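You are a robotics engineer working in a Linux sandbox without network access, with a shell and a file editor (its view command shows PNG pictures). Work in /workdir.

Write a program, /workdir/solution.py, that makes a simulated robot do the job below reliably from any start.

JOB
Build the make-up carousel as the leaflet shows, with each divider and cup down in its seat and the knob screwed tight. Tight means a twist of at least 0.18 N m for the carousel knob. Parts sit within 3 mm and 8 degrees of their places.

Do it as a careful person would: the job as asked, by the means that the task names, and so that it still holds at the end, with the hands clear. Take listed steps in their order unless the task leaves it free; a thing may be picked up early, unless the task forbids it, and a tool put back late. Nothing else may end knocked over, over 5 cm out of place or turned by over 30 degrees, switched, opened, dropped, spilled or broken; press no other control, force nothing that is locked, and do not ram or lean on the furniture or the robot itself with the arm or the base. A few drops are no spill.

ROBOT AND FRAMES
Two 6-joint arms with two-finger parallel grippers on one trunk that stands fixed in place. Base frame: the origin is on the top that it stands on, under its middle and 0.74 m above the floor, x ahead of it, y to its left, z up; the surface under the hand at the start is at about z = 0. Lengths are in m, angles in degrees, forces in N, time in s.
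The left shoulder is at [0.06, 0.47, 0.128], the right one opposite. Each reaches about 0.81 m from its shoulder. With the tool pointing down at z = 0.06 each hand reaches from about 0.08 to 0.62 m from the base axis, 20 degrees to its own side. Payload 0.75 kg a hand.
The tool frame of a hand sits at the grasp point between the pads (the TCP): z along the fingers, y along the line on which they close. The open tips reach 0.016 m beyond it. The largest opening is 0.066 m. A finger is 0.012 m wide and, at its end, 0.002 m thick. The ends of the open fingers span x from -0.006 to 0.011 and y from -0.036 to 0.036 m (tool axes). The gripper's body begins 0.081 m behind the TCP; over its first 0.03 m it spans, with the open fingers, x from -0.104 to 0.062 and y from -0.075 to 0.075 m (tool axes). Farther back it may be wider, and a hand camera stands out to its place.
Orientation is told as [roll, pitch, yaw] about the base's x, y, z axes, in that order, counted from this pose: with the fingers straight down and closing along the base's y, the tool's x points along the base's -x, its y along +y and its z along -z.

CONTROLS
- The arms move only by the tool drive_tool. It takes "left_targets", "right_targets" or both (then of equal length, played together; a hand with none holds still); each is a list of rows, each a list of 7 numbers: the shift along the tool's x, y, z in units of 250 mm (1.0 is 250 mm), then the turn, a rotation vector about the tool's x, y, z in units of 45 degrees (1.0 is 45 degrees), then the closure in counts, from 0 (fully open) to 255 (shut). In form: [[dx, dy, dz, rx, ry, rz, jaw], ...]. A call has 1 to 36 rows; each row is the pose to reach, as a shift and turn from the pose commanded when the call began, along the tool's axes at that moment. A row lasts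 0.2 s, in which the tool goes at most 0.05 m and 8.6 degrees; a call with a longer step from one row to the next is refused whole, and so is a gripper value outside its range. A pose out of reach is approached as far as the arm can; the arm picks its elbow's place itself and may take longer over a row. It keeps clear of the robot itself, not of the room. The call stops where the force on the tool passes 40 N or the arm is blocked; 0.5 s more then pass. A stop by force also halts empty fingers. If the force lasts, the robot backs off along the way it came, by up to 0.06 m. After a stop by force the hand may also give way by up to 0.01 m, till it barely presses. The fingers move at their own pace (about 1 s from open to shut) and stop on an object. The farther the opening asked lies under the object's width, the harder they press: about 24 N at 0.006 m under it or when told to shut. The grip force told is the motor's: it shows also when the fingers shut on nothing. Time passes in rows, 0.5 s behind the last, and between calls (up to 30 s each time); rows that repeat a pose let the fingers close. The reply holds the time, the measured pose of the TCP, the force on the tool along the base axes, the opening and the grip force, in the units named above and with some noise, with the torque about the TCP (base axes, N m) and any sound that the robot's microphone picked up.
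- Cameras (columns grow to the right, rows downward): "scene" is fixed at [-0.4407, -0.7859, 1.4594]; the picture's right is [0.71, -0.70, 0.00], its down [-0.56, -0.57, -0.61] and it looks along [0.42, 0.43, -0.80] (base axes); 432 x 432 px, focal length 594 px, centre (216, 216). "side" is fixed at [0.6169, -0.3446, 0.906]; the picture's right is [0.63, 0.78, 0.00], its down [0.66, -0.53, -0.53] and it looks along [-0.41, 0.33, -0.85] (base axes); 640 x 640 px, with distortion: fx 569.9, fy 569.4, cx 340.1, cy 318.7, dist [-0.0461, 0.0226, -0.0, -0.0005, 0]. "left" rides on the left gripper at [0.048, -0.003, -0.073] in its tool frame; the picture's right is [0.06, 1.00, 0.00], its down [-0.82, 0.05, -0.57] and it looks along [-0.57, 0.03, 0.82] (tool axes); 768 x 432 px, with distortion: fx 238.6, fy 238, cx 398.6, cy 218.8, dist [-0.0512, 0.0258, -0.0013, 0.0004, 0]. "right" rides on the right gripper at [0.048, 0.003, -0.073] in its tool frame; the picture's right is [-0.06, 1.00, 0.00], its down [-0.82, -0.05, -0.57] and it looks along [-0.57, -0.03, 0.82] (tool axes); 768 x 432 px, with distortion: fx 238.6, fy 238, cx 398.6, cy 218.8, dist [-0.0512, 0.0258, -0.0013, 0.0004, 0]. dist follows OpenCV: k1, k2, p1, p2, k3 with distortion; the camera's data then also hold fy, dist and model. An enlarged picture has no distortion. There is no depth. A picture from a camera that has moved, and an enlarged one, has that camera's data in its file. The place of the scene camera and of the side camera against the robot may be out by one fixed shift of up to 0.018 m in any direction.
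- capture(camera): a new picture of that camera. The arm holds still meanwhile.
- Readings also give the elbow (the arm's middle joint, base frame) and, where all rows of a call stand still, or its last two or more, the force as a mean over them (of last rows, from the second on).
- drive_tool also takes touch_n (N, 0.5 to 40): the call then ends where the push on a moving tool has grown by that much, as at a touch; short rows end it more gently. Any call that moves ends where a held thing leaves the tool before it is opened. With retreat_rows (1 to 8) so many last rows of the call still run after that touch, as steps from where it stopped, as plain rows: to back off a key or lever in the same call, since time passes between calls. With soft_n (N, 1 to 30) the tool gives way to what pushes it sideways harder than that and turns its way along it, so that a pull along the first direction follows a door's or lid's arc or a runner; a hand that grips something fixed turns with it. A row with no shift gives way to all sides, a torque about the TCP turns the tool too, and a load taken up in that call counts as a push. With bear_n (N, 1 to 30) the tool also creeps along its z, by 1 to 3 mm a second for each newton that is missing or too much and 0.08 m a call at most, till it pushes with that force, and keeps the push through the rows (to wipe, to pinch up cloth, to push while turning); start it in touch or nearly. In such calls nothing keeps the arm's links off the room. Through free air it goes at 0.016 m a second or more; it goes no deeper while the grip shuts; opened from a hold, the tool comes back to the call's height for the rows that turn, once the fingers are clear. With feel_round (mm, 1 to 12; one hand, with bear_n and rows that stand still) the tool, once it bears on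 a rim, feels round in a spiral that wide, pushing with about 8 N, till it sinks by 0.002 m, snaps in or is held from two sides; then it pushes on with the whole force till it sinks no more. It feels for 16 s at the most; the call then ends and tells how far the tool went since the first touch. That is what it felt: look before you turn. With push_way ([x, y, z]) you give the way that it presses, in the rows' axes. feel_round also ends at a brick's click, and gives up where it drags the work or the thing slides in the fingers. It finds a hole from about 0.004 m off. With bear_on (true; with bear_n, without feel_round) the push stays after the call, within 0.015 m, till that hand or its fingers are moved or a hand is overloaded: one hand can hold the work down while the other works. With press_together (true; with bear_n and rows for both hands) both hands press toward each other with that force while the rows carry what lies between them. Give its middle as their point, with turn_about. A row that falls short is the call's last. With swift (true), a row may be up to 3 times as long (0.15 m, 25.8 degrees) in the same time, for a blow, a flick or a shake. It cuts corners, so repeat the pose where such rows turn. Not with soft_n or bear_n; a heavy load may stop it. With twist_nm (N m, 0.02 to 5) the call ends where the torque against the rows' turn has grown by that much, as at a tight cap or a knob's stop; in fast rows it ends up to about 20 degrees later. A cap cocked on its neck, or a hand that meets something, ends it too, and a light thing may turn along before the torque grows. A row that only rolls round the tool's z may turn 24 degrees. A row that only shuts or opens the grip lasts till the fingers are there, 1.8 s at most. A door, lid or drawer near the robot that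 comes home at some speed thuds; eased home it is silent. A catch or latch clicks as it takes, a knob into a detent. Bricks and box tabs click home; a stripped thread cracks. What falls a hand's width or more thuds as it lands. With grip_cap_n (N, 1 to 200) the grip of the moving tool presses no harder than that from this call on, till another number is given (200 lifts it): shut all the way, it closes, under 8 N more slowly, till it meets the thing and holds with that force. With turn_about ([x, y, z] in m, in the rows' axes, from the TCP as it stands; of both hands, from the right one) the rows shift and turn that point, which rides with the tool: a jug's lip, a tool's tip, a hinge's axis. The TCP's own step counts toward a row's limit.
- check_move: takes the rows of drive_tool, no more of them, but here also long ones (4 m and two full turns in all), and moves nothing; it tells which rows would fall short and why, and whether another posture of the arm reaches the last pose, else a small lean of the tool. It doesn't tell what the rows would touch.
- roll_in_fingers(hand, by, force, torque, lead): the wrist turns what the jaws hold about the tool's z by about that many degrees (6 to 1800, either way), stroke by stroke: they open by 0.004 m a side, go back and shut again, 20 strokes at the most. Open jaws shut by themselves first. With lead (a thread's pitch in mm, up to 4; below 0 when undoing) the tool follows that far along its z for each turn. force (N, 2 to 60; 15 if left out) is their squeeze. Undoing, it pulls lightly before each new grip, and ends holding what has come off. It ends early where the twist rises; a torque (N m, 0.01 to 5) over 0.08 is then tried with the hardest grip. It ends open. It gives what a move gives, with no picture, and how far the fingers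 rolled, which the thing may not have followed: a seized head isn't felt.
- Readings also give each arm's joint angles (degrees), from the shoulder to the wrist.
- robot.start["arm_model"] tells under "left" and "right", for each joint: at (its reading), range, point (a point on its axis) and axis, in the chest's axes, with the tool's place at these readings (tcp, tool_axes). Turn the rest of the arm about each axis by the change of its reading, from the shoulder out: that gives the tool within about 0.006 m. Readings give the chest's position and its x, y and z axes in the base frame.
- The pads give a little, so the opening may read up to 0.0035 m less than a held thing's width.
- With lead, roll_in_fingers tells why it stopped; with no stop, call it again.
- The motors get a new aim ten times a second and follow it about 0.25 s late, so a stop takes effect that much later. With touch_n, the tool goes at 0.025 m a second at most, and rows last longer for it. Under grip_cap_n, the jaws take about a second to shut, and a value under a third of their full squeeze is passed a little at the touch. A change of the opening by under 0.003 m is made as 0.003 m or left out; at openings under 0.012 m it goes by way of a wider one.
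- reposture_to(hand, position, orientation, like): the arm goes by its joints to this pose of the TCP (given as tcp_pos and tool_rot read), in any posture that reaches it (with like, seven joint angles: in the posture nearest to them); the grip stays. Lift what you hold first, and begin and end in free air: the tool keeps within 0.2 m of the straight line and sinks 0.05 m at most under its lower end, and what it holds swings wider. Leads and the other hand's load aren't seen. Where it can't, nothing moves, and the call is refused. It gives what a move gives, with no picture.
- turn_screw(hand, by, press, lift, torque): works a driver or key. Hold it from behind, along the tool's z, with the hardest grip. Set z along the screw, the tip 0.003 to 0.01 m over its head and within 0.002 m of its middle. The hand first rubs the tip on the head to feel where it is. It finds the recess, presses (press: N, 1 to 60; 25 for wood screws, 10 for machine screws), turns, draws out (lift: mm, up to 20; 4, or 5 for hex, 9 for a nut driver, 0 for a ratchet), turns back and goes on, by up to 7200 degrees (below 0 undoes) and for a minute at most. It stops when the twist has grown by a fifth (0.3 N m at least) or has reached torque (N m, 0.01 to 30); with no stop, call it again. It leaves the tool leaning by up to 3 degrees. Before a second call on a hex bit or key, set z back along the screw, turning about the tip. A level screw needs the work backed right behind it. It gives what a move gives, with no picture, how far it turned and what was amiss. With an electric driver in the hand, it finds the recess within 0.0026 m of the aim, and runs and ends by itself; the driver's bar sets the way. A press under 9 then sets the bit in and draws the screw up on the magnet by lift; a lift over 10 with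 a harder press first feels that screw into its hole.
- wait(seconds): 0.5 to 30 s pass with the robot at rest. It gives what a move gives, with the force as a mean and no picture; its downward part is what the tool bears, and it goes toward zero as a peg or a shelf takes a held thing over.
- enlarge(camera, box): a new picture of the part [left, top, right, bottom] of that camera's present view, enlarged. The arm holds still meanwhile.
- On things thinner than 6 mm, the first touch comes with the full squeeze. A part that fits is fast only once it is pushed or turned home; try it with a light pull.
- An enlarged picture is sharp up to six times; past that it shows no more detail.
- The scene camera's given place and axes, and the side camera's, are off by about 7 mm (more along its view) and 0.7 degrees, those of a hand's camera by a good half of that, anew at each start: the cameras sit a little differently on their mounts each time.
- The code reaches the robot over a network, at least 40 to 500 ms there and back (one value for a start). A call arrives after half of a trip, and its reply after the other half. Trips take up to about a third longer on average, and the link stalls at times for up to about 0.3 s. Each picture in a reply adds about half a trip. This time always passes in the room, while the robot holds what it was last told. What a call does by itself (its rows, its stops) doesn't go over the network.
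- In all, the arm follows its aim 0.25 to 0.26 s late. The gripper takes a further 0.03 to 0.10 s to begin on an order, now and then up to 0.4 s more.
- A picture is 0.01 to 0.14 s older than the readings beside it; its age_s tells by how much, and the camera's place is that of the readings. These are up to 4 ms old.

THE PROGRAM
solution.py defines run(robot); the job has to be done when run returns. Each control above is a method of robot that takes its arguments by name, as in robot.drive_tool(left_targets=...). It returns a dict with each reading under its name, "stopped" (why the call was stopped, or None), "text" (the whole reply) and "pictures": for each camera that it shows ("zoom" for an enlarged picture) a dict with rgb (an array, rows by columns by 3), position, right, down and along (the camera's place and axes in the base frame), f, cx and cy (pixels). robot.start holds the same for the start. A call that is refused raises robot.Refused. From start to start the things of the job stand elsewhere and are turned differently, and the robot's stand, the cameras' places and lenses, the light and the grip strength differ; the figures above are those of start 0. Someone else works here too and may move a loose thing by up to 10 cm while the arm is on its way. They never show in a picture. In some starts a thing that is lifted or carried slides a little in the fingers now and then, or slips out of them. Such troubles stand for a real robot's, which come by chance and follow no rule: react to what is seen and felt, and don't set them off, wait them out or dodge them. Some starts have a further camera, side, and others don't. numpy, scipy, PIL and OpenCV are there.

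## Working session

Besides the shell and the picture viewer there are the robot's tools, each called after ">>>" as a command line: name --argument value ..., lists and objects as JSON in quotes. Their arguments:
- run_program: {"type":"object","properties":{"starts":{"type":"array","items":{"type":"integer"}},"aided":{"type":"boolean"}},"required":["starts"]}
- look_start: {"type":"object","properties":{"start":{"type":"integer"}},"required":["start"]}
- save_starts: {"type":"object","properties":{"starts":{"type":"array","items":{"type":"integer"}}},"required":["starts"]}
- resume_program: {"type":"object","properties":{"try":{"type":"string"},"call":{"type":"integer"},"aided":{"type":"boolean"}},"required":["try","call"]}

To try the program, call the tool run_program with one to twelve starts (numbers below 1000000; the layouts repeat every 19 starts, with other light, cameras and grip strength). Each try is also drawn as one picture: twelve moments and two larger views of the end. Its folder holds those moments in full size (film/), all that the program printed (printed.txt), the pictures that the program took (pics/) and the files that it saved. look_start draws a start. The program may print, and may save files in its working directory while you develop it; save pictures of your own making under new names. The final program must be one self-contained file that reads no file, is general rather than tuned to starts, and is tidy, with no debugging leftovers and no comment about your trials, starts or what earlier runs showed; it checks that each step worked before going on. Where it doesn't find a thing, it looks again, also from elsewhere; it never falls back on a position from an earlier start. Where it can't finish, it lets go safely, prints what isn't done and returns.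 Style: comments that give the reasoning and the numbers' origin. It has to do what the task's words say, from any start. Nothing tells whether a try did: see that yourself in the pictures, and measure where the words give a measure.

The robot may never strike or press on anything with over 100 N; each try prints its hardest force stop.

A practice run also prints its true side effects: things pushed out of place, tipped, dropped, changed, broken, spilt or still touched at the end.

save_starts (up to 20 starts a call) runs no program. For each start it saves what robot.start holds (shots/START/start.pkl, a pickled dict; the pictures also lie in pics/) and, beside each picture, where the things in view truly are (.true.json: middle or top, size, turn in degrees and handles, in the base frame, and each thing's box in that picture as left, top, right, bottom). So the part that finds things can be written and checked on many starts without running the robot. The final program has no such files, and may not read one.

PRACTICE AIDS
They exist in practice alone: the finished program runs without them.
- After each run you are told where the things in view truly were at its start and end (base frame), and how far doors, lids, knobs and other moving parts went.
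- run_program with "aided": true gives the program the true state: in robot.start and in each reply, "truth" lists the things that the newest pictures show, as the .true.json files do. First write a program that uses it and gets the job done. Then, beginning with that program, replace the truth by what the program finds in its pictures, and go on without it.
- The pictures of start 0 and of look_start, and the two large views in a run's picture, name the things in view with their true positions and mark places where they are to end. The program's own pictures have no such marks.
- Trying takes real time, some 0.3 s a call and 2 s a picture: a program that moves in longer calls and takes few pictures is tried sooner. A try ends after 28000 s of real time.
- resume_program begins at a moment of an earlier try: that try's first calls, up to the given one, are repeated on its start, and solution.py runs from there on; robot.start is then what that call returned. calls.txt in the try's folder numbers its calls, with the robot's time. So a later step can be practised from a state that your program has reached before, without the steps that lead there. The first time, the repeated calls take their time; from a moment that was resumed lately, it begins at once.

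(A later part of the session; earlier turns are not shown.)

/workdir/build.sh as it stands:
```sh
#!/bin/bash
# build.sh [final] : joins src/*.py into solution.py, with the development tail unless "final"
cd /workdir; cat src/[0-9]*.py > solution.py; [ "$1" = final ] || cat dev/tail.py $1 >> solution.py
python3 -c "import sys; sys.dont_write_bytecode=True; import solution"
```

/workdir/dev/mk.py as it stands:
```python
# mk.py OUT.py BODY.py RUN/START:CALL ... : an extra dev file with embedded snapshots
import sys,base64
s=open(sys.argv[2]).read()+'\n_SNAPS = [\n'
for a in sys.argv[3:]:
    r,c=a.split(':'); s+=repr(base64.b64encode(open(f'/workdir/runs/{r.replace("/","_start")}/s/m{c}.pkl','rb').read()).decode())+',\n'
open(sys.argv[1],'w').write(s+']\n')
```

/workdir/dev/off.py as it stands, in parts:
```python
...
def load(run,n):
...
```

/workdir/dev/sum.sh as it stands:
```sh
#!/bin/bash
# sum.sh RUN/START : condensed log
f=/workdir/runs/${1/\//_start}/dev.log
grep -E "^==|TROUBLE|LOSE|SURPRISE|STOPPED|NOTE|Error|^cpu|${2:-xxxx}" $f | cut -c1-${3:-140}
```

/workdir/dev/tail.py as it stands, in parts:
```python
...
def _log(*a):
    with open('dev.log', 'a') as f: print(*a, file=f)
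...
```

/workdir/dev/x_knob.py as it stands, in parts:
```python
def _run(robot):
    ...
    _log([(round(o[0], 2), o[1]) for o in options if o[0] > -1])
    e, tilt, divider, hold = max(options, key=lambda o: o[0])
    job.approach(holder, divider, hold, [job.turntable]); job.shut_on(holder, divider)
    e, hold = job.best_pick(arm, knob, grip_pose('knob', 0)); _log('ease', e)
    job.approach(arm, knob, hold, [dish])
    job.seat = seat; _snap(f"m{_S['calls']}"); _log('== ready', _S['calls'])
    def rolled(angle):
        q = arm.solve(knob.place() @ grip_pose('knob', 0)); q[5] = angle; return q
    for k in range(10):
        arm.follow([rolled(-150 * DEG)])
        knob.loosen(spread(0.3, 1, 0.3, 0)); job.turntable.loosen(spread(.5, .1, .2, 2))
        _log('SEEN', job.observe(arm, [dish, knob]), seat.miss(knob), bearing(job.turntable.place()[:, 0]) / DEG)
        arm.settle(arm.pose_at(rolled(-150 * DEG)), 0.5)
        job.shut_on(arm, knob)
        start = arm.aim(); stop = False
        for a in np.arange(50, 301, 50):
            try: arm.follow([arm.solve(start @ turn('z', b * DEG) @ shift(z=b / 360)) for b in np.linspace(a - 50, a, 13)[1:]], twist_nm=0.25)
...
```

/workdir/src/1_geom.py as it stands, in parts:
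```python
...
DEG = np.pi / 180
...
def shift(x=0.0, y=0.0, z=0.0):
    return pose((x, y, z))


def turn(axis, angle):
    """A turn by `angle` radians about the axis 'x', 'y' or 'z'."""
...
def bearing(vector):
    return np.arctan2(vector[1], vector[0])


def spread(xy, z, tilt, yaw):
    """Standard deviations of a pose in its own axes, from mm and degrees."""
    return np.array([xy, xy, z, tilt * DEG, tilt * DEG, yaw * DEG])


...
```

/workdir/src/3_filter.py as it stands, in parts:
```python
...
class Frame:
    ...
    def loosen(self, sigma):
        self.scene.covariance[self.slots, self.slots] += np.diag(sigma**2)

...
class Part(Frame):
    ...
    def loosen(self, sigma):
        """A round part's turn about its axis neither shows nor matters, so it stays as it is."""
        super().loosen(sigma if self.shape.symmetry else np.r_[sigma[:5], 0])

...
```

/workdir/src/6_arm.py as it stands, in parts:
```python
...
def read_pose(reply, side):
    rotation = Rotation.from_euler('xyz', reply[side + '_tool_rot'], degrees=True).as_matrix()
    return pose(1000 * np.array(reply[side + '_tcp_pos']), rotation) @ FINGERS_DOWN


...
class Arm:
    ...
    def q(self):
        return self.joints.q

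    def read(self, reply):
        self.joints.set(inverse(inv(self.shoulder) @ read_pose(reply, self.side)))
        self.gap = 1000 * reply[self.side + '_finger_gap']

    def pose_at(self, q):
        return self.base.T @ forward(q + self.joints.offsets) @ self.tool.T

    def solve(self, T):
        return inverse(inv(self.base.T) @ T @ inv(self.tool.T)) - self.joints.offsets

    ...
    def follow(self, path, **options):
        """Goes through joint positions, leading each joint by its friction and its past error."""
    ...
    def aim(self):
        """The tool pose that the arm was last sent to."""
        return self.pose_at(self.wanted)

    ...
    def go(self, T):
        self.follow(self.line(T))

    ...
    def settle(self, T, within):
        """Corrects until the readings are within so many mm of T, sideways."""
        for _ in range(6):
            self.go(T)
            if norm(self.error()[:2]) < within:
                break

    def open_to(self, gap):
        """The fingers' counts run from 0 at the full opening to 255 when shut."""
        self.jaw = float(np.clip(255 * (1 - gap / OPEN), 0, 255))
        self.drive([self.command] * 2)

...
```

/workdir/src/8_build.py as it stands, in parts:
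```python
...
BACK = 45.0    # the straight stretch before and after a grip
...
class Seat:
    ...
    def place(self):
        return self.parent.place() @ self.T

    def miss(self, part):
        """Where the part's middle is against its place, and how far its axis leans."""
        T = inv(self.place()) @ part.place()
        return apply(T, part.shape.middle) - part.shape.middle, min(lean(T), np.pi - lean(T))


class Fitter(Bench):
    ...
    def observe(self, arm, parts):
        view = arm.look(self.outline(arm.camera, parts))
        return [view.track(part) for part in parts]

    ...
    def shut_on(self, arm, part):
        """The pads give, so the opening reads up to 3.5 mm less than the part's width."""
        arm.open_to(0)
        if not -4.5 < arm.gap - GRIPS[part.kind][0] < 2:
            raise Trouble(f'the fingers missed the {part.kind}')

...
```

```bash
cd /workdir; dev/sum.sh 025/21 "TURN|SEEN|jaw" 190 | tail -90
```

```text
== mount knob call 1019
== fetch knob right [ 411. -151.   22.] tilt 20 q [ 49.  30.  98. -30.  32.  60.]
   jaw 1021 right 42.0 -> 42.0 grip 0.0
   SURPRISE knob
   jaw 1044 right 0.0 -> 28.1 grip 21.3
== insert knob in hand [-0.06  0.54 -1.64  0.42 -0.2  -0.03]
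   jaw 1048 left 66.0 -> 65.8 grip 0.2
   SURPRISE knob
   SURPRISE knob
   jaw 1087 right 42.0 -> 42.0 grip 0.1
   jaw 1092 right 16.0 -> 16.0 grip 0.1
   SURPRISE turntable
   jaw 1110 right 0.0 -> 3.0 grip 20.5
   jaw 1111 left 42.0 -> 41.8 grip 0.1
== ready 1127
SEEN [np.True_, np.True_] (array([-0.25, -0.04, -0.58]), np.float64(0.00294271875100734)) 96.9272047930349
   jaw 1133 left 0.0 -> 28.1 grip 21.2
TURN 0 50 -100.3 -100.0 [-0.04, 0.03, 0.07] [0.9, -1.6, 0.1] [0.01, -0.02, 0.04] [-0.4, -2.1, 2.8] 28.1 None
TURN 0 100 -50.0 -50.0 [-0.07, -0.01, 0.08] [-1.1, 2.6, -3.6] [-0.02, -0.04, -0.01] [-1.3, -2.5, 2.7] 28.1 None
TURN 0 150 -0.2 -0.0 [0.05, 0.13, 0.03] [2.0, -4.7, 1.7] [0.07, -0.01, -0.06] [0.3, -0.5, 1.8] 28.1 None
TURN 0 200 49.9 50.0 [0.27, 0.17, -0.02] [3.3, -6.0, 1.3] [0.02, 0.01, -0.04] [-0.3, 0.0, 1.2] 28.1 None
TURN 0 250 100.1 100.0 [0.29, 0.21, -0.03] [1.7, -3.4, -0.1] [-0.01, -0.01, -0.01] [0.2, -0.3, 1.0] 28.0 None
TURN 0 300 150.2 150.0 [0.2, 0.11, 0.05] [-1.3, 0.7, -5.1] [0.02, -0.02, 0.0] [-0.2, -0.6, 1.7] 28.0 None
   jaw 1140 left 42.0 -> 42.0 grip 0.1
SEEN [np.True_, np.True_] (array([-0.28, -0.03, -1.11]), np.float64(0.0008270624929997358)) 95.83840423802285
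   jaw 1148 left 0.0 -> 28.0 grip 21.4
TURN 1 50 -99.8 -100.0 [0.13, 0.08, 0.03] [0.1, -1.2, 3.8] [0.06, 0.02, -0.01] [0.8, -0.4, 1.6] 28.0 None
TURN 1 100 -50.1 -50.0 [-0.06, -0.04, 0.06] [0.1, 0.7, 1.8] [0.04, 0.0, 0.0] [0.6, -0.7, 1.2] 28.0 None
TURN 1 150 -0.3 -0.0 [0.04, 0.09, 0.03] [-0.7, 0.7, 1.5] [0.0, 0.02, -0.02] [-0.6, -0.9, 1.2] 28.0 None
TURN 1 200 49.7 50.0 [0.13, 0.07, 0.04] [0.2, -0.1, 0.7] [0.05, -0.01, -0.01] [-0.6, -1.2, 2.2] 28.0 None
TURN 1 250 100.1 100.0 [0.01, 0.04, 0.04] [-4.0, 5.0, -4.4] [0.02, -0.02, 0.04] [-0.6, -0.3, 1.2] 28.0 None
TURN 1 300 150.0 150.0 [-0.03, 0.01, 0.06] [-0.3, 2.5, -2.2] [0.03, 0.05, 0.01] [0.2, -0.9, 1.0] 28.0 None
   jaw 1155 left 42.0 -> 42.0 grip 0.0
SEEN [np.True_, np.True_] (array([-0.32,  0.02, -1.83]), np.float64(0.0030815462560163857)) 95.78375592824146
   jaw 1165 left 0.0 -> 28.0 grip 21.1
TURN 2 50 -99.9 -100.0 [0.32, 0.26, 0.03] [0.9, -1.6, 2.8] [0.05, 0.0, 0.01] [0.8, -1.1, 1.1] 28.0 None
TURN 2 100 -49.7 -50.0 [0.19, 0.16, 0.03] [-0.5, -1.9, 1.4] [0.07, -0.01, 0.0] [-0.1, -0.2, -0.6] 28.0 None
TURN 2 150 -0.1 -0.0 [-0.16, -0.03, 0.06] [-0.6, 0.9, 0.4] [0.06, 0.0, 0.0] [0.2, -1.2, 1.9] 28.0 None
TURN 2 200 49.9 50.0 [-0.23, -0.07, 0.08] [-0.7, 1.1, 0.6] [-0.03, -0.05, -0.03] [0.3, -0.6, 2.6] 28.0 None
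TURN 2 250 99.8 100.0 [0.03, 0.18, 0.04] [0.7, -1.0, 0.2] [0.03, 0.0, 0.0] [0.2, 0.0, -0.2] 28.0 None
TURN 2 300 150.1 150.0 [-0.01, 0.09, 0.02] [-0.5, 1.2, 0.1] [0.0, 0.02, -0.01] [-0.9, -0.1, 0.7] 28.0 None
   jaw 1172 left 42.0 -> 42.0 grip 0.0
SEEN [np.True_, np.True_] (array([-0.33,  0.09, -2.6 ]), np.float64(0.005297451534432148)) 95.78468338551396
   jaw 1177 left 0.0 -> 28.0 grip 21.2
TURN 3 50 -100.1 -100.0 [0.09, 0.02, 0.06] [-0.2, 0.0, 3.9] [0.08, 0.02, -0.02] [-1.4, -1.0, 1.8] 28.0 None
TURN 3 100 -50.2 -50.0 [0.0, 0.0, 0.04] [-0.1, -1.5, 6.3] [0.05, 0.03, -0.03] [-0.2, -0.5, 1.0] 28.0 None
TURN 3 150 0.2 -0.0 [-0.1, -0.1, 0.07] [-2.2, 5.1, 2.4] [0.08, 0.0, -0.01] [-0.2, -0.8, 1.4] 28.0 None
TURN 3 200 49.9 50.0 [0.03, 0.01, 0.02] [-1.2, 3.5, 6.3] [0.06, 0.0, -0.01] [-0.9, -1.4, 1.4] 28.0 None
TURN 3 250 99.8 100.0 [-0.14, -0.06, 0.07] [-1.9, 3.1, 6.9] [0.08, -0.02, -0.01] [-0.7, -0.2, 1.6] 28.0 None
TURN 3 300 150.0 150.0 [-0.05, -0.07, 0.04] [-3.4, 6.7, 7.3] [-0.02, -0.02, -0.03] [0.2, -1.5, 1.8] 28.0 None
   jaw 1184 left 42.0 -> 42.0 grip 0.0
SEEN [np.True_, np.True_] (array([-0.34,  0.15, -3.48]), np.float64(0.006717126259097702)) 95.95092443578918
   jaw 1189 left 0.0 -> 26.5 grip 21.7
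TURN 4 50 -100.3 -100.0 [0.18, 0.2, 0.06] [1.6, -3.4, 1.0] [0.06, -0.01, 0.04] [-0.5, -1.7, 1.3] 26.5 None
TURN 4 100 -50.4 -50.0 [-0.27, -0.05, 0.05] [0.5, -0.9, -5.5] [0.05, -0.05, 0.02] [-1.4, -0.9, 1.5] 26.4 None
TURN 4 150 0.2 -0.0 [0.24, 0.02, 0.01] [3.9, -9.0, -0.3] [0.04, 0.0, 0.01] [0.5, -0.4, 1.0] 26.4 None
TURN 4 200 49.9 50.0 [0.18, 0.29, 0.04] [4.4, -8.1, -2.4] [0.08, 0.02, -0.01] [0.4, -1.1, 1.7] 26.4 None
TURN 4 250 99.8 100.0 [-0.16, 0.02, 0.06] [-1.7, 0.8, -12.3] [-0.04, -0.03, 0.0] [0.0, 0.2, 3.1] 26.4 None
TURN 4 300 150.3 150.0 [0.06, -0.1, 0.01] [1.9, -5.9, -9.1] [-0.05, -0.03, 0.0] [-0.3, -1.3, 4.3] 26.5 None
   jaw 1196 left 42.0 -> 42.5 grip 0.0
SEEN [np.True_, np.True_] (array([-0.25,  0.27, -4.31]), np.float64(0.009201345194990078)) 96.2288050528855
   jaw 1201 left 0.0 -> 28.0 grip 20.5
TURN 5 50 -100.3 -100.0 [0.1, 0.13, 0.04] [0.4, -2.1, -0.2] [-0.03, -0.03, -0.03] [0.5, 0.2, 2.4] 28.0 None
TURN 5 100 -50.2 -50.0 [0.05, 0.1, 0.01] [-0.7, 0.6, -0.2] [0.01, 0.01, 0.01] [0.3, 0.0, 0.6] 28.0 None
TURN 5 150 -0.0 -0.0 [0.01, 0.1, 0.04] [-0.5, 1.5, 1.4] [0.05, 0.04, -0.02] [0.6, -1.2, 1.0] 28.0 None
TURN 5 200 50.1 50.0 [-0.13, -0.07, 0.08] [-4.7, 8.2, 0.2] [0.04, 0.07, 0.01] [-0.7, -0.5, 0.7] 28.0 None
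TURN 5 250 100.1 100.0 [0.34, 0.07, 0.05] [0.2, -0.3, 9.1] [-0.05, 0.0, 0.0] [-0.2, -0.6, 2.0] 28.0 None
TURN 5 300 149.8 150.0 [-0.03, -0.1, 0.08] [-1.2, 2.1, 6.0] [-0.04, 0.02, 0.0] [-0.4, -0.4, 1.4] 28.0 None
   jaw 1208 left 42.0 -> 42.0 grip 0.1
SEEN [np.True_, np.True_] (array([-0.2 ,  0.26, -5.16]), np.float64(0.00895228554575598)) 95.7523743943526
   jaw 1218 left 0.0 -> 28.0 grip 21.0
TURN 6 50 -100.4 -100.0 [0.19, 0.15, 0.01] [3.9, -8.6, -0.8] [-0.03, -0.04, 0.0] [-0.8, -0.6, 1.7] 28.0 None
TURN 6 100 -50.3 -50.0 [0.25, 0.19, 0.0] [5.2, -9.6, 2.1] [0.01, 0.0, -0.02] [-0.2, -0.3, 0.5] 28.0 None
TURN 6 150 -0.2 -0.0 [0.03, 0.1, 0.03] [3.7, -6.4, -4.0] [0.0, -0.02, -0.02] [0.5, 0.4, 2.2] 28.0 None
TURN 6 200 49.9 50.0 [-0.13, 0.05, 0.08] [-1.7, 1.2, -8.4] [0.04, -0.03, -0.01] [-0.4, 0.5, 2.2] 28.0 None
TURN 6 250 100.0 100.0 [-0.2, -0.03, 0.07] [-1.6, 2.5, -11.0] [-0.06, -0.03, -0.08] [-0.4, -0.6, 2.6] 28.0 None
TURN 6 300 149.9 150.0 [-0.11, 0.05, 0.11] [-1.9, 3.9, -11.2] [-0.05, -0.04, -0.08] [-0.5, -1.3, 3.3] 28.0 None
   jaw 1225 left 42.0 -> 42.0 grip 0.2
SEEN [np.True_, np.True_] (array([-0.18,  0.3 , -5.95]), np.float64(0.009895650424732165)) 95.88790306446975
   jaw 1231 left 0.0 -> 28.0 grip 20.7
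TURN 7 50 -100.5 -100.0 [0.13, 0.1, 0.11] [1.7, -4.3, 2.4] [-0.02, -0.03, -0.05] [-0.4, 0.6, 1.5] 28.0 None
   STOPPED 1233 stopped in row 11 (left hand): the torque grew by the amount asked; the commanded pose is now the measured one
   NOTE 1233 {'stopped in row 11 (left hand)': 'the torque grew by the amount asked; the commanded pose is now the measured one'}
!! TROUBLE the left arm stopped: stopped in row 11 (left hand): the torque grew by the amount asked; the commanded pose is now the measured one
TURN 7 100 -61.8 -61.8 [-0.2, 0.0, 0.0] [-2.5, 5.6, -0.1] [-0.02, -0.06, -0.02] [-0.5, 0.3, 1.0] 28.299999999999997 stopped in row 11 (left hand): the torque grew by the amount asked; the co
   jaw 1234 left 42.0 -> 42.2 grip 0.1
SEEN [np.True_, np.True_] (array([-0.15,  0.49, -6.39]), np.float64(0.007869094663513071))
   jaw 1237 right 16.0 -> 16.0 grip 0.2
cpu 12
```

```bash
cd /workdir; python3 - <<'EOF'
s=open('dev/x_knob.py').read()
s=s[:s.index("    for k in range(10):")]+'''    def tw(a): return -np.dot(a.reply[a.side + '_moment'], read_pose(a.reply, a.side)[:3, 2])
    def regrip(angle):
        arm.open_to(42); arm.follow([rolled(angle)])
        knob.loosen(spread(0.3, 1, 0.3, 0)); job.turntable.loosen(spread(.5, .1, .2, 2))
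        _log('SEEN', job.observe(arm, [dish, knob]), seat.miss(knob), bearing(job.turntable.place()[:, 0]) / DEG)
        arm.settle(arm.pose_at(rolled(angle)), 0.5); job.shut_on(arm, knob)
    for k in range(10):
        regrip(-150 * DEG); start = arm.aim()
        try: arm.follow([arm.solve(start @ turn('z', b * DEG) @ shift(z=b / 360)) for b in np.linspace(0, 300, 71)[1:]], twist_nm=0.1)
        except Trouble: break
        finally: _log('TURN', k, round(arm.q[5] / DEG, 1), round(tw(arm), 3))
    regrip(-60 * DEG); start = arm.aim()
    for a in [*range(1, 12), *range(12, 50, 2), *range(50, 120, 5)]:
        arm.follow([arm.solve(start @ turn('z', a * DEG))]); r = arm.reply
        _log('TURN', a, round(arm.q[5] / DEG + 60, 1), round(arm.bias[5] / DEG, 1), round(tw(arm), 3), r[arm.side + '_force'], r[holder.side + '_moment'], r[holder.side + '_force'], r[holder.side + '_tcp_pos'], arm.gap)
    regrip(0); arm.open_to(42)
    arm.go(arm.aim() @ shift(z=-BACK)); holder.open_to(16); holder.go(holder.aim() @ shift(z=-BACK))
'''
open('dev/x_knob.py','w').write(s)
EOF
python3 dev/mk.py dev/x.py dev/x_knob.py 020/21:1019; ./build.sh dev/x.py
```

```text
(no output)
```

>>> resume_program --try "020_start21" --call 1019

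```text
start 21: the program ran to its end; ended at 2083 s after 224 calls; force stops 0; side effects: mc fin4 is still touched; mc knob is still touched; picture: runs/026_start21/film.png
truly, at the start (base frame, m): carousel foot middle [0.252, 0.037, 0.026], turned -83.0 degrees; glide ring middle [0.192, 0.165, 0.011], turned -90.0 degrees; turntable tray middle [0.347, 0.265, 0.079], turned -90.0 degrees; carousel divider middle [0.192, 0.375, 0.035], turned 0.0 degrees; carousel divider middle [0.192, 0.325, 0.035], turned 0.0 degrees; carousel divider middle [0.192, 0.275, 0.035], turned 0.0 degrees; carousel divider middle [0.192, 0.225, 0.035], turned 0.0 degrees; carousel sleeve middle [0.194, -0.071, 0.023], turned 76.0 degrees; cup tray middle [0.358, -0.257, 0.016], turned -90.0 degrees; brush cup middle [0.206, -0.117, 0.029], turned -172.0 degrees; brush cup middle [0.218, -0.177, 0.029], turned 13.0 degrees; brush cup middle [0.18, -0.239, 0.029], turned -90.0 degrees; brush cup middle [0.085, -0.304, 0.023], turned -105.0 degrees; carousel sleeve middle [0.236, -0.264, 0.023], turned -77.0 degrees; ring dish middle [0.408, -0.023, 0.008], turned -5.0 degrees; carousel knob middle [0.406, -0.148, 0.022], turned -32.0 degrees
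truly, at the end (base frame, m): carousel foot middle [0.254, 0.036, 0.028], turned -84.0 degrees; turntable tray middle [0.253, 0.029, 0.102], turned -85.0 degrees; carousel divider middle [0.247, 0.08, 0.066], turned -85.0 degrees; carousel divider middle [0.301, 0.035, 0.061], turned -175.0 degrees; carousel divider middle [0.206, 0.027, 0.06], turned 5.0 degrees; carousel divider middle [0.258, -0.014, 0.057], turned 95.0 degrees; carousel sleeve middle [0.253, 0.032, 0.076], turned -176.0 degrees; cup tray middle [0.253, 0.029, 0.102], turned 4.0 degrees; brush cup middle [0.291, -0.007, 0.115], turned -137.0 degrees; brush cup middle [0.22, -0.011, 0.114], turned 19.0 degrees; brush cup middle [0.286, 0.064, 0.122], turned -87.0 degrees; brush cup middle [0.216, 0.059, 0.122], turned 20.0 degrees; carousel sleeve middle [0.253, 0.026, 0.129], turned 3.0 degrees; ring dish middle [0.253, 0.023, 0.154], turned 3.0 degrees; carousel knob middle [0.253, 0.021, 0.177], turned -9.0 degrees; cup board middle [0.292, -0.205, 0.009], turned -90.0 degrees
```

```bash
cd /workdir; dev/sum.sh 026/21 "TURN|SEEN" 150 | tail -75
```

```text
== mount knob call 1019
== fetch knob right [ 411. -151.   22.] tilt 20 q [ 49.  30.  98. -30.  32.  60.]
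   SURPRISE knob
== insert knob in hand [ 0.18  0.44 -1.49 -0.33  0.14  0.29]
== ready 1110
SEEN [np.True_, np.True_] (array([-0.34, -0.39, -0.65]), np.float64(0.0005683860833173247)) 94.65423425212626
TURN 0 149.6 -0.009
SEEN [np.True_, np.True_] (array([-0.4 , -0.39, -1.15]), np.float64(0.003181887201892103)) 94.23624103114167
TURN 1 149.8 0.036
SEEN [np.True_, np.True_] (array([-0.38, -0.37, -1.86]), np.float64(0.006242255632913737)) 94.11917117451767
TURN 2 149.7 0.07
SEEN [np.True_, np.True_] (array([-0.38, -0.37, -2.56]), np.float64(0.007881159737964199)) 94.10052392945889
TURN 3 149.8 0.044
SEEN [np.True_, np.True_] (array([-0.34, -0.29, -3.28]), np.float64(0.009318785685752234)) 93.97744374236032
TURN 4 150.0 0.027
SEEN [np.True_, np.True_] (array([-0.36, -0.2 , -4.27]), np.float64(0.010910101119646853)) 94.09739496746579
TURN 5 149.9 0.047
SEEN [np.True_, np.True_] (array([-0.37, -0.13, -5.13]), np.float64(0.012217967157370186)) 94.13234682514204
TURN 6 149.4 0.072
SEEN [np.True_, np.True_] (array([-0.31, -0.11, -5.94]), np.float64(0.01212489900793838)) 93.8923311034498
   STOPPED 1194 stopped in row 16 (left hand): the torque grew by the amount asked; the commanded pose is now the measured one
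   NOTE 1194 {'stopped in row 16 (left hand)': 'the torque grew by the amount asked; the commanded pose is now the measured one'}
!! TROUBLE the left arm stopped: stopped in row 16 (left hand): the torque grew by the amount asked; the commanded pose is now the measured one
TURN 7 -87.6 -0.068
SEEN [np.True_, np.True_] (array([-0.22, -0.03, -6.47]), np.float64(0.009783965437988722)) 93.05469695566607
TURN 1 0.3 0.9 0.122 [2.6, -5.4, 4.2] [-0.02, 0.04, -0.07] [0.0, -0.4, 0.4] [0.2688, -0.0478, 0.071] 28.0
TURN 2 1.3 1.3 0.172 [2.1, -4.0, 3.3] [0.03, 0.05, -0.09] [-0.5, -0.6, -0.3] [0.2687, -0.0477, 0.071] 28.0
TURN 3 2.5 1.5 0.171 [1.7, -2.7, 0.6] [0.02, 0.0, -0.07] [0.0, 0.5, 0.1] [0.2685, -0.0476, 0.071] 28.0
TURN 4 3.9 1.5 0.201 [0.5, -1.4, -0.8] [0.02, 0.03, -0.11] [-0.5, -1.1, 0.1] [0.2683, -0.0474, 0.0709] 28.0
TURN 5 4.7 1.5 0.201 [-0.5, 1.2, -2.5] [0.04, 0.07, -0.09] [-0.6, -0.3, 0.6] [0.2682, -0.0473, 0.0709] 28.0
TURN 6 5.6 1.5 0.209 [-2.0, 2.6, -5.0] [-0.04, -0.06, -0.12] [-0.9, -0.8, 1.0] [0.2681, -0.0473, 0.071] 28.0
TURN 7 6.9 1.5 0.221 [-2.9, 6.6, -9.2] [-0.12, -0.06, -0.09] [-1.0, -0.6, 1.8] [0.2681, -0.0472, 0.0711] 28.0
TURN 8 7.5 1.5 0.222 [-3.9, 6.3, -9.5] [-0.12, -0.04, -0.13] [-1.2, -0.1, 2.0] [0.268, -0.0471, 0.0712] 28.0
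TURN 9 8.7 1.5 0.193 [-3.5, 6.0, -8.5] [-0.04, 0.03, -0.1] [-2.0, -0.5, 0.5] [0.268, -0.0471, 0.0713] 28.0
TURN 10 9.2 1.5 0.242 [-3.4, 5.9, -7.1] [-0.02, 0.02, -0.09] [-1.3, -0.9, 1.0] [0.2679, -0.0471, 0.0713] 28.0
TURN 11 10.3 1.5 0.228 [0.0, 0.7, -4.4] [0.0, 0.02, -0.11] [-0.5, 0.0, 0.5] [0.2679, -0.0471, 0.0712] 28.0
TURN 12 11.6 1.5 0.242 [0.3, 0.8, -3.5] [0.0, 0.06, -0.09] [-0.8, -1.6, 0.2] [0.2678, -0.0471, 0.0711] 28.0
TURN 14 13.3 1.5 0.282 [-1.1, 1.4, -4.3] [0.02, 0.04, -0.1] [-2.1, -2.0, 0.0] [0.2678, -0.0472, 0.0711] 28.0
TURN 16 15.4 1.5 0.268 [-2.6, 6.5, -8.7] [0.02, 0.05, -0.13] [-1.2, -1.2, 0.4] [0.2676, -0.0473, 0.0708] 28.0
TURN 18 17.4 1.5 0.293 [-2.9, 8.4, -11.7] [0.05, -0.08, -0.14] [-1.2, -1.1, 1.0] [0.2676, -0.0473, 0.0708] 28.0
TURN 20 19.1 1.5 0.268 [1.3, -2.2, -3.2] [0.08, 0.09, -0.15] [-1.5, -2.5, 0.7] [0.2676, -0.0473, 0.0708] 28.1
TURN 22 20.8 1.5 0.328 [0.0, 3.7, -6.9] [0.1, 0.01, -0.16] [-1.7, -1.1, 0.5] [0.2675, -0.0473, 0.0707] 28.1
TURN 24 22.7 1.5 0.346 [-2.9, 7.8, -11.1] [0.08, -0.08, -0.19] [-0.7, -1.6, 1.9] [0.2673, -0.0473, 0.0708] 28.1
TURN 26 24.8 1.5 0.406 [2.1, -1.7, -4.5] [0.11, 0.04, -0.17] [-1.7, -2.4, 1.0] [0.2673, -0.0472, 0.0708] 28.1
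TURN 28 26.7 1.5 0.398 [0.1, 0.5, -6.0] [0.03, 0.02, -0.15] [-1.3, -2.5, 0.7] [0.2672, -0.0473, 0.0707] 28.2
TURN 30 28.5 1.5 0.35 [-1.4, 2.7, -8.3] [0.02, -0.02, -0.16] [-2.1, -1.2, 1.5] [0.2671, -0.0473, 0.0709] 28.2
TURN 32 30.2 1.5 0.432 [-0.5, 1.7, -8.5] [-0.01, -0.03, -0.14] [-2.0, -2.4, 1.1] [0.2669, -0.0472, 0.0709] 28.299999999999997
TURN 34 32.9 1.5 0.338 [5.3, -9.2, 1.1] [0.02, 0.08, -0.08] [-1.8, -2.7, 0.6] [0.2668, -0.0473, 0.0707] 28.299999999999997
TURN 36 34.9 1.5 0.281 [2.8, -5.9, -0.6] [0.02, 0.05, -0.13] [-1.5, -1.7, 1.0] [0.2668, -0.0473, 0.0707] 28.400000000000002
TURN 38 37.1 1.5 0.302 [2.0, -3.1, -3.4] [0.02, 0.01, -0.13] [-1.2, -1.4, 1.8] [0.2668, -0.0473, 0.0707] 28.6
TURN 40 39.1 1.5 0.276 [0.3, -0.2, -5.7] [0.0, 0.0, -0.08] [-0.6, -2.2, 1.3] [0.2668, -0.0473, 0.0707] 28.6
TURN 42 41.2 1.5 0.251 [4.4, -9.1, 0.6] [0.02, 0.04, -0.1] [-1.3, -2.0, 0.1] [0.2668, -0.0473, 0.0707] 28.7
TURN 44 43.1 1.5 0.256 [3.1, -3.8, -4.3] [0.05, 0.06, -0.06] [-1.8, -1.0, 1.1] [0.2668, -0.0473, 0.0707] 28.7
TURN 46 45.2 1.5 0.242 [1.7, -3.9, -3.5] [0.07, 0.02, -0.03] [-0.9, -1.6, 0.9] [0.2668, -0.0473, 0.0707] 28.7
TURN 48 48.4 1.3 0.092 [2.9, -5.4, -2.0] [0.06, 0.07, 0.03] [-0.2, -1.0, 0.7] [0.2673, -0.0475, 0.0707] 28.400000000000002
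TURN 50 49.7 1.4 0.116 [5.6, -8.8, 2.7] [0.06, 0.09, 0.01] [-0.3, -1.3, -1.1] [0.2674, -0.0476, 0.0707] 28.2
TURN 55 54.7 1.5 0.209 [0.9, -2.8, -3.8] [0.02, 0.03, -0.05] [-0.9, -0.9, 0.9] [0.2675, -0.0476, 0.0707] 28.0
TURN 60 59.1 1.5 0.292 [0.0, -0.7, -4.7] [-0.01, -0.02, -0.07] [-1.9, -1.7, 1.3] [0.2675, -0.0475, 0.0707] 28.0
TURN 65 64.1 1.5 0.333 [3.5, -5.7, -0.1] [0.0, 0.04, -0.09] [-1.1, -2.1, -0.1] [0.2673, -0.0475, 0.0707] 28.0
TURN 70 70.4 1.3 0.065 [-0.4, 1.6, -4.0] [-0.02, 0.04, -0.01] [-0.6, -1.2, -0.1] [0.2676, -0.0477, 0.0707] 28.0
TURN 75 74.9 1.4 0.11 [0.0, 0.3, -4.5] [0.04, 0.02, 0.02] [-1.3, -0.6, 0.3] [0.2678, -0.0477, 0.0707] 27.5
TURN 80 79.4 1.5 0.209 [-0.5, -0.1, -3.1] [0.05, 0.05, -0.08] [0.0, -1.9, 0.7] [0.268, -0.0479, 0.0706] 27.099999999999998
TURN 85 85.1 1.5 0.16 [-1.1, 3.4, -3.3] [0.03, -0.01, -0.02] [-0.9, -1.4, 0.4] [0.2683, -0.0481, 0.0705] 26.599999999999998
TURN 90 89.3 1.5 0.251 [-0.6, 2.1, -2.1] [0.07, 0.02, -0.06] [-0.9, -2.1, 1.1] [0.2682, -0.0481, 0.0705] 26.200000000000003
TURN 95 95.5 1.3 0.057 [1.5, 1.0, 0.4] [0.17, 0.07, 0.03] [-0.3, -2.2, 0.2] [0.2686, -0.0484, 0.0705] 24.8
TURN 100 100.4 1.1 0.087 [1.8, 0.8, 1.6] [0.15, 0.05, 0.04] [-0.4, -1.9, -0.2] [0.2688, -0.0487, 0.0703] 24.0
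TURN 105 104.8 1.2 0.102 [-2.6, 9.0, -5.3] [0.09, 0.03, 0.02] [-0.6, -2.2, 0.9] [0.269, -0.0488, 0.0702] 23.2
   STOPPED 1243 stopped in row 4 (left hand): the held thing left the tool; the commanded pose is now the measured one
   NOTE 1243 {'stopped in row 4 (left hand)': 'the held thing left the tool; the commanded pose is now the measured one'}
!! TROUBLE the left arm stopped: stopped in row 4 (left hand): the held thing left the tool; the commanded pose is now the measured one
cpu 11
```

```bash
cd /workdir; for r in 020/21 020/22; do dev/sum.sh $r "CHECK|jaw" 130 | awk '/== mount divider/{f=1} /== mount cup tray/{f=0} f'; grep "PART divider" runs/${r/\//_start}/dev.log; done; python3 - <<'EOF'
import json,glob
f=glob.glob('/workdir/shots/0/*scene*.true.json')+glob.glob('/workdir/shots/0/pics/*scene*.true.json'); d=json.load(open(f[0]))
print(str(d)[:1500])
EOF
```

```text
== mount divider call 257
== fetch divider left [194. 273.  33.] tilt 20 q [-72.  -8. 135.  19.  48. -82.]
   jaw 259 left 16.0 -> 16.0 grip 0.1
   jaw 277 left 0.0 -> 3.0 grip 21.2
== insert divider in hand [ 2.09 -0.59 -2.13  0.34 -1.57 -0.04]
   CHECK [[True, True], [True, True]] miss [-1.8   3.06 46.48  0.07 -1.27 -0.74]
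   CHECK [[True, True], [True, True]] miss [-0.52 -0.21 30.83 -0.02 -0.82  0.08]
   CHECK [[True, True], [True, True]] miss [-1.11  0.12  5.42  0.36  0.17 -0.55]
   CHECK [[True, True], [True, True]] miss [-0.97  0.16 -0.75 -0.09  0.    0.47]
   jaw 315 left 16.0 -> 16.0 grip 0.0
   CHECK [[True, True], [True, True]] miss [-1.21  0.1  -0.71  0.26  0.    0.5 ]
== spin -90 call 318
   jaw 320 left 24.0 -> 24.0 grip 0.1
   jaw 337 left 0.0 -> 11.5 grip 20.9
   jaw 340 left 24.0 -> 24.5 grip 0.0
== mount divider call 342
== fetch divider left [194. 222.  34.] tilt 20 q [-75.   1. 126.  19.  49. -85.]
   jaw 343 left 16.0 -> 15.5 grip 0.0
   jaw 366 left 0.0 -> 3.1 grip 20.8
== insert divider in hand [ 1.93 -0.66 -1.23 -0.34 -1.5  -0.11]
   CHECK [[True, True], [True, True]] miss [-4.75  0.53 48.43  0.22  0.27 -0.68]
   CHECK [[True, True], [True, True]] miss [-0.78  0.55 32.97  0.37 -0.53 -0.11]
   CHECK [[True, True], [True, True]] miss [-0.71  0.16  4.7   0.29  0.    0.11]
   CHECK [[True, True], [True, True]] miss [-0.86 -0.01 -0.67  0.26  0.03  0.12]
   jaw 401 left 16.0 -> 16.1 grip 0.0
   CHECK [[True, True], [True, True]] miss [-0.4  -0.74 -0.77 -2.55  0.39  0.27]
== spin -90 call 404
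   jaw 406 left 24.0 -> 24.1 grip 0.1
   jaw 423 left 0.0 -> 11.5 grip 21.7
   jaw 426 left 24.0 -> 23.5 grip 0.1
== mount divider call 428
== fetch divider left [193. 323.  34.] tilt 10 q [-55. -17. 139.   4.  51. -54.]
   jaw 429 left 16.0 -> 15.5 grip 0.0
   jaw 448 left 0.0 -> 3.0 grip 20.8
== insert divider in hand [ 0.43 -0.45 -0.76  0.49  0.14 -0.11]
   CHECK [[True, True], [True, True]] miss [-0.98  2.99 43.88  0.15 -1.14  0.07]
   CHECK [[True, True], [True, True]] miss [-1.29 -0.84 32.92 -0.15 -0.25 -0.35]
   CHECK [[True, True], [True, True]] miss [-0.68  0.31  4.77  0.13  0.33  0.42]
   CHECK [[True, True], [True, True]] miss [-0.78 -0.15 -0.9  -0.09 -0.29  0.46]
   jaw 485 left 16.0 -> 16.0 grip 0.0
   CHECK [[True, True], [True, True]] miss [-0.57 -0.2  -0.81 -0.25  0.72  0.4 ]
== spin -90 call 488
   jaw 490 left 24.0 -> 24.0 grip 0.1
   jaw 507 left 0.0 -> 11.5 grip 20.2
   jaw 510 left 24.0 -> 24.5 grip 0.0
== mount divider call 512
== fetch divider left [192. 373.  34.] tilt 10 q [-42. -27. 145.   2.  54. -40.]
   jaw 513 left 16.0 -> 15.5 grip 0.1
   jaw 536 left 0.0 -> 3.0 grip 21.2
== insert divider in hand [-0.12 -0.62 -0.52 -0.13  0.09 -0.15]
   CHECK [[True, True], [True, True]] miss [-1.73 -0.78 46.8  -0.07 -0.24 -0.38]
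   CHECK [[True, True], [True, True]] miss [-1.28 -0.08 32.86  0.11 -0.33  0.22]
   CHECK [[True, True], [True, True]] miss [-0.44 -0.93  8.64 -0.11  0.22  0.66]
   CHECK [[True, True], [True, True]] miss [ 0.59 -0.31 18.19  0.36 -0.72  0.61]
   CHECK [[True, True], [True, True]] miss [-0.69  0.1   4.72 -0.16  0.22  0.47]
   CHECK [[True, True], [True, True]] miss [-0.96 -0.71 -0.85 -0.01 -0.09  0.72]
   jaw 582 left 16.0 -> 16.1 grip 0.2
   CHECK [[True, True], [True, True]] miss [-1.45 -0.06 -0.64  0.33 -0.5  -0.  ]
PART divider [258.42 -16.35  56.03] lean 2.5 yaw 94
PART divider [303.48  36.32  55.87] lean 0.9 yaw -175
PART divider [206.06  29.35  55.81] lean 0.5 yaw 5
PART divider [251.09  80.48  55.78] lean 0.3 yaw -86
== mount divider call 279
== fetch divider left [192. 325.  33.] tilt 20 q [-67. -18. 142.  22.  49. -84.]
   jaw 281 left 16.0 -> 16.0 grip 0.1
   jaw 300 left 0.0 -> 3.0 grip 22.3
== insert divider in hand [ 0.96 -0.53 -0.78 -0.25 -0.69 -0.12]
   CHECK [[True, True], [True, True]] miss [ 0.76 -2.01 44.19  0.08 -0.52 -0.33]
   CHECK [[True, True], [True, True]] miss [-0.21 -1.87 31.53  0.17 -0.13 -0.19]
   CHECK [[True, True], [True, False]] miss [ 0.41 -0.15  4.12 -0.   -0.03  0.84]
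   CHECK [[True, True], [True, None]] miss [-0.66 -0.36 -0.88  0.13  0.24  1.12]
   jaw 337 left 16.0 -> 16.0 grip 0.1
   CHECK [[True, True], [True, True]] miss [-0.87 -0.01 -0.94 -0.01  0.32  0.37]
== spin -90 call 340
   jaw 342 left 24.0 -> 24.0 grip 0.0
   jaw 359 left 0.0 -> 11.5 grip 22.0
   jaw 362 left 24.0 -> 24.5 grip 0.2
== mount divider call 364
== fetch divider left [192. 275.  34.] tilt 20 q [-73.  -7. 135.  24.  48. -92.]
   jaw 365 left 16.0 -> 15.5 grip 0.1
   jaw 384 left 0.0 -> 3.0 grip 21.3
== insert divider in hand [ 1.12 -0.51 -1.64  0.14 -0.9  -0.11]
   CHECK [[True, True], [True, True]] miss [ 0.46 -2.37 45.82 -0.61 -0.08 -0.5 ]
   CHECK [[True, True], [True, True]] miss [ 0.3  -2.67 31.58 -0.55  0.41  0.07]
   CHECK [[True, True], [True, True]] miss [ 0.49 -0.79  4.02  0.13 -0.23  0.91]
   CHECK [[True, True], [True, None]] miss [ 0.48 -0.87 -0.12  0.02  0.33  1.11]
   jaw 423 left 16.0 -> 16.2 grip 0.0
   CHECK [[True, True], [True, True]] miss [ 0.02  0.18 -0.48  0.07  0.26  0.15]
== spin -90 call 426
   jaw 428 left 24.0 -> 24.2 grip 0.1
   jaw 445 left 0.0 -> 11.5 grip 22.0
   jaw 448 left 24.0 -> 24.5 grip 0.0
== mount divider call 450
== fetch divider left [191. 226.  34.] tilt 20 q [-76.   3. 125.  22.  51. -93.]
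   jaw 451 left 16.0 -> 15.5 grip 0.0
   jaw 470 left 0.0 -> 3.0 grip 22.1
== insert divider in hand [ 1.33 -0.62 -1.23 -0.1  -0.48 -0.09]
   CHECK [[True, True], [True, True]] miss [-0.03 -2.31 45.3  -0.71  0.33 -0.3 ]
   CHECK [[True, True], [True, True]] miss [ 0.63 -2.73 31.81 -0.47  0.36 -0.18]
   CHECK [[True, True], [True, None]] miss [ 0.06 -4.13 10.7   0.19  0.4   0.51]
   CHECK [[True, True], [True, True]] miss [ 1.33 -0.41 16.85  0.73 -0.45 -0.68]
   CHECK [[True, True], [True, True]] miss [ 0.37 -0.25  5.3  -0.1   0.12  0.24]
   CHECK [[True, True], [True, None]] miss [ 0.52 -0.57 -0.66  0.18  0.05  1.14]
   jaw 523 left 16.0 -> 16.2 grip 0.2
   CHECK [[True, True], [True, True]] miss [ 0.35  0.12 -0.72  0.07 -0.02  0.18]
== spin -90 call 526
   jaw 528 left 24.0 -> 24.2 grip 0.0
   jaw 545 left 0.0 -> 11.5 grip 22.1
   jaw 548 left 24.0 -> 24.5 grip 0.0
== mount divider call 550
== fetch divider left [192. 376.  34.] tilt 10 q [-43. -25. 144.   5.  54. -50.]
   jaw 551 left 16.0 -> 15.5 grip 0.0
   jaw 570 left 0.0 -> 3.0 grip 21.4
== insert divider in hand [-0.63 -0.66 -1.09  0.07 -0.16 -0.03]
   CHECK [[True, True], [True, True]] miss [ 0.34 -1.66 43.78  0.25 -0.64  0.28]
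   CHECK [[True, True], [True, True]] miss [ 0.74 -2.49 33.16 -0.63  0.49 -0.29]
   CHECK [[True, True], [True, None]] miss [ 0.46 -0.34  6.07  0.14 -0.11  0.78]
   CHECK [[True, True], [True, None]] miss [ 0.86 -0.55  0.39  0.45 -0.45  0.78]
   jaw 605 left 16.0 -> 16.2 grip 0.1
   CHECK [[True, True], [True, True]] miss [ 1.09 -0.45  0.36 -0.67 -0.32  0.18]
PART divider [305.21  27.73  56.42] lean 0.3 yaw 168
PART divider [208.72  48.27  55.93] lean 0.6 yaw -12
PART divider [246.2  -10.53  56.78] lean 0.2 yaw 78
PART divider [267.13  87.35  57.11] lean 0.8 yaw -102
{'time_s': 0.0, 'things': [{'name': 'carousel foot', 'centre': [0.33, 0.024, 0.026], 'size': [0.136, 0.136, 0.051], 'yaw': -95.0, 'tilt': 0, 'foot_top_z': [0.0, 0.051], 'box': [181, 197, 225, 233]}, {'name': 'glide ring', 'centre': [0.259, 0.141, 0.011], 'size': [0.042, 0.042, 0.009], 'yaw': -18.0, 'tilt': 0, 'foot_top_z': [0.006, 0.015], 'box': [154, 199, 168, 212]}, {'name': 'turntable tray', 'centre': [0.391, 0.27, 0.079], 'size': [0.17, 0.17, 0.146], 'yaw': -87.0, 'tilt': 0, 'foot_top_z': [0.006, 0.152], 'box': [138, 134, 190, 181]}, {'name': 'carousel divider', 'centre': [0.231, 0.373, 0.035], 'size': [0.063, 0.004, 0.058], 'yaw': 3.0, 'tilt': 0, 'foot_top_z': [0.006, 0.064], 'box': [97, 154, 114, 176]}, {'name': 'carousel divider', 'centre': [0.233, 0.324, 0.035], 'size': [0.063, 0.004, 0.058], 'yaw': 3.0, 'tilt': 0, 'foot_top_z': [0.006, 0.064], 'box': [107, 162, 125, 184]}, {'name': 'carousel divider', 'centre': [0.235, 0.274, 0.035], 'size': [0.063, 0.004, 0.058], 'yaw': 3.0, 'tilt': 0, 'foot_top_z': [0.006, 0.064], 'box': [118, 170, 135, 193]}, {'name': 'carousel divider', 'centre': [0.238, 0.224, 0.035], 'size': [0.063, 0.004, 0.058], 'yaw': 3.0, 'tilt': 0, 'foot_top_z': [0.006, 0.064], 'box': [129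, 178, 146, 201]}, {'name': 'carousel sleeve', 'centre': [0.275, -0.087, 0.023], 'size': [0.022, 0.022, 0.034], 'yaw': -70.0, 'tilt': 0, 'foot_top_z': [0.006, 0.04], 'box': [211, 236, 221, 250]}, {'name': 'cup tray', 'centre': [0.408, -0.257, 0.016], 'size': [0.148, 0.148
```

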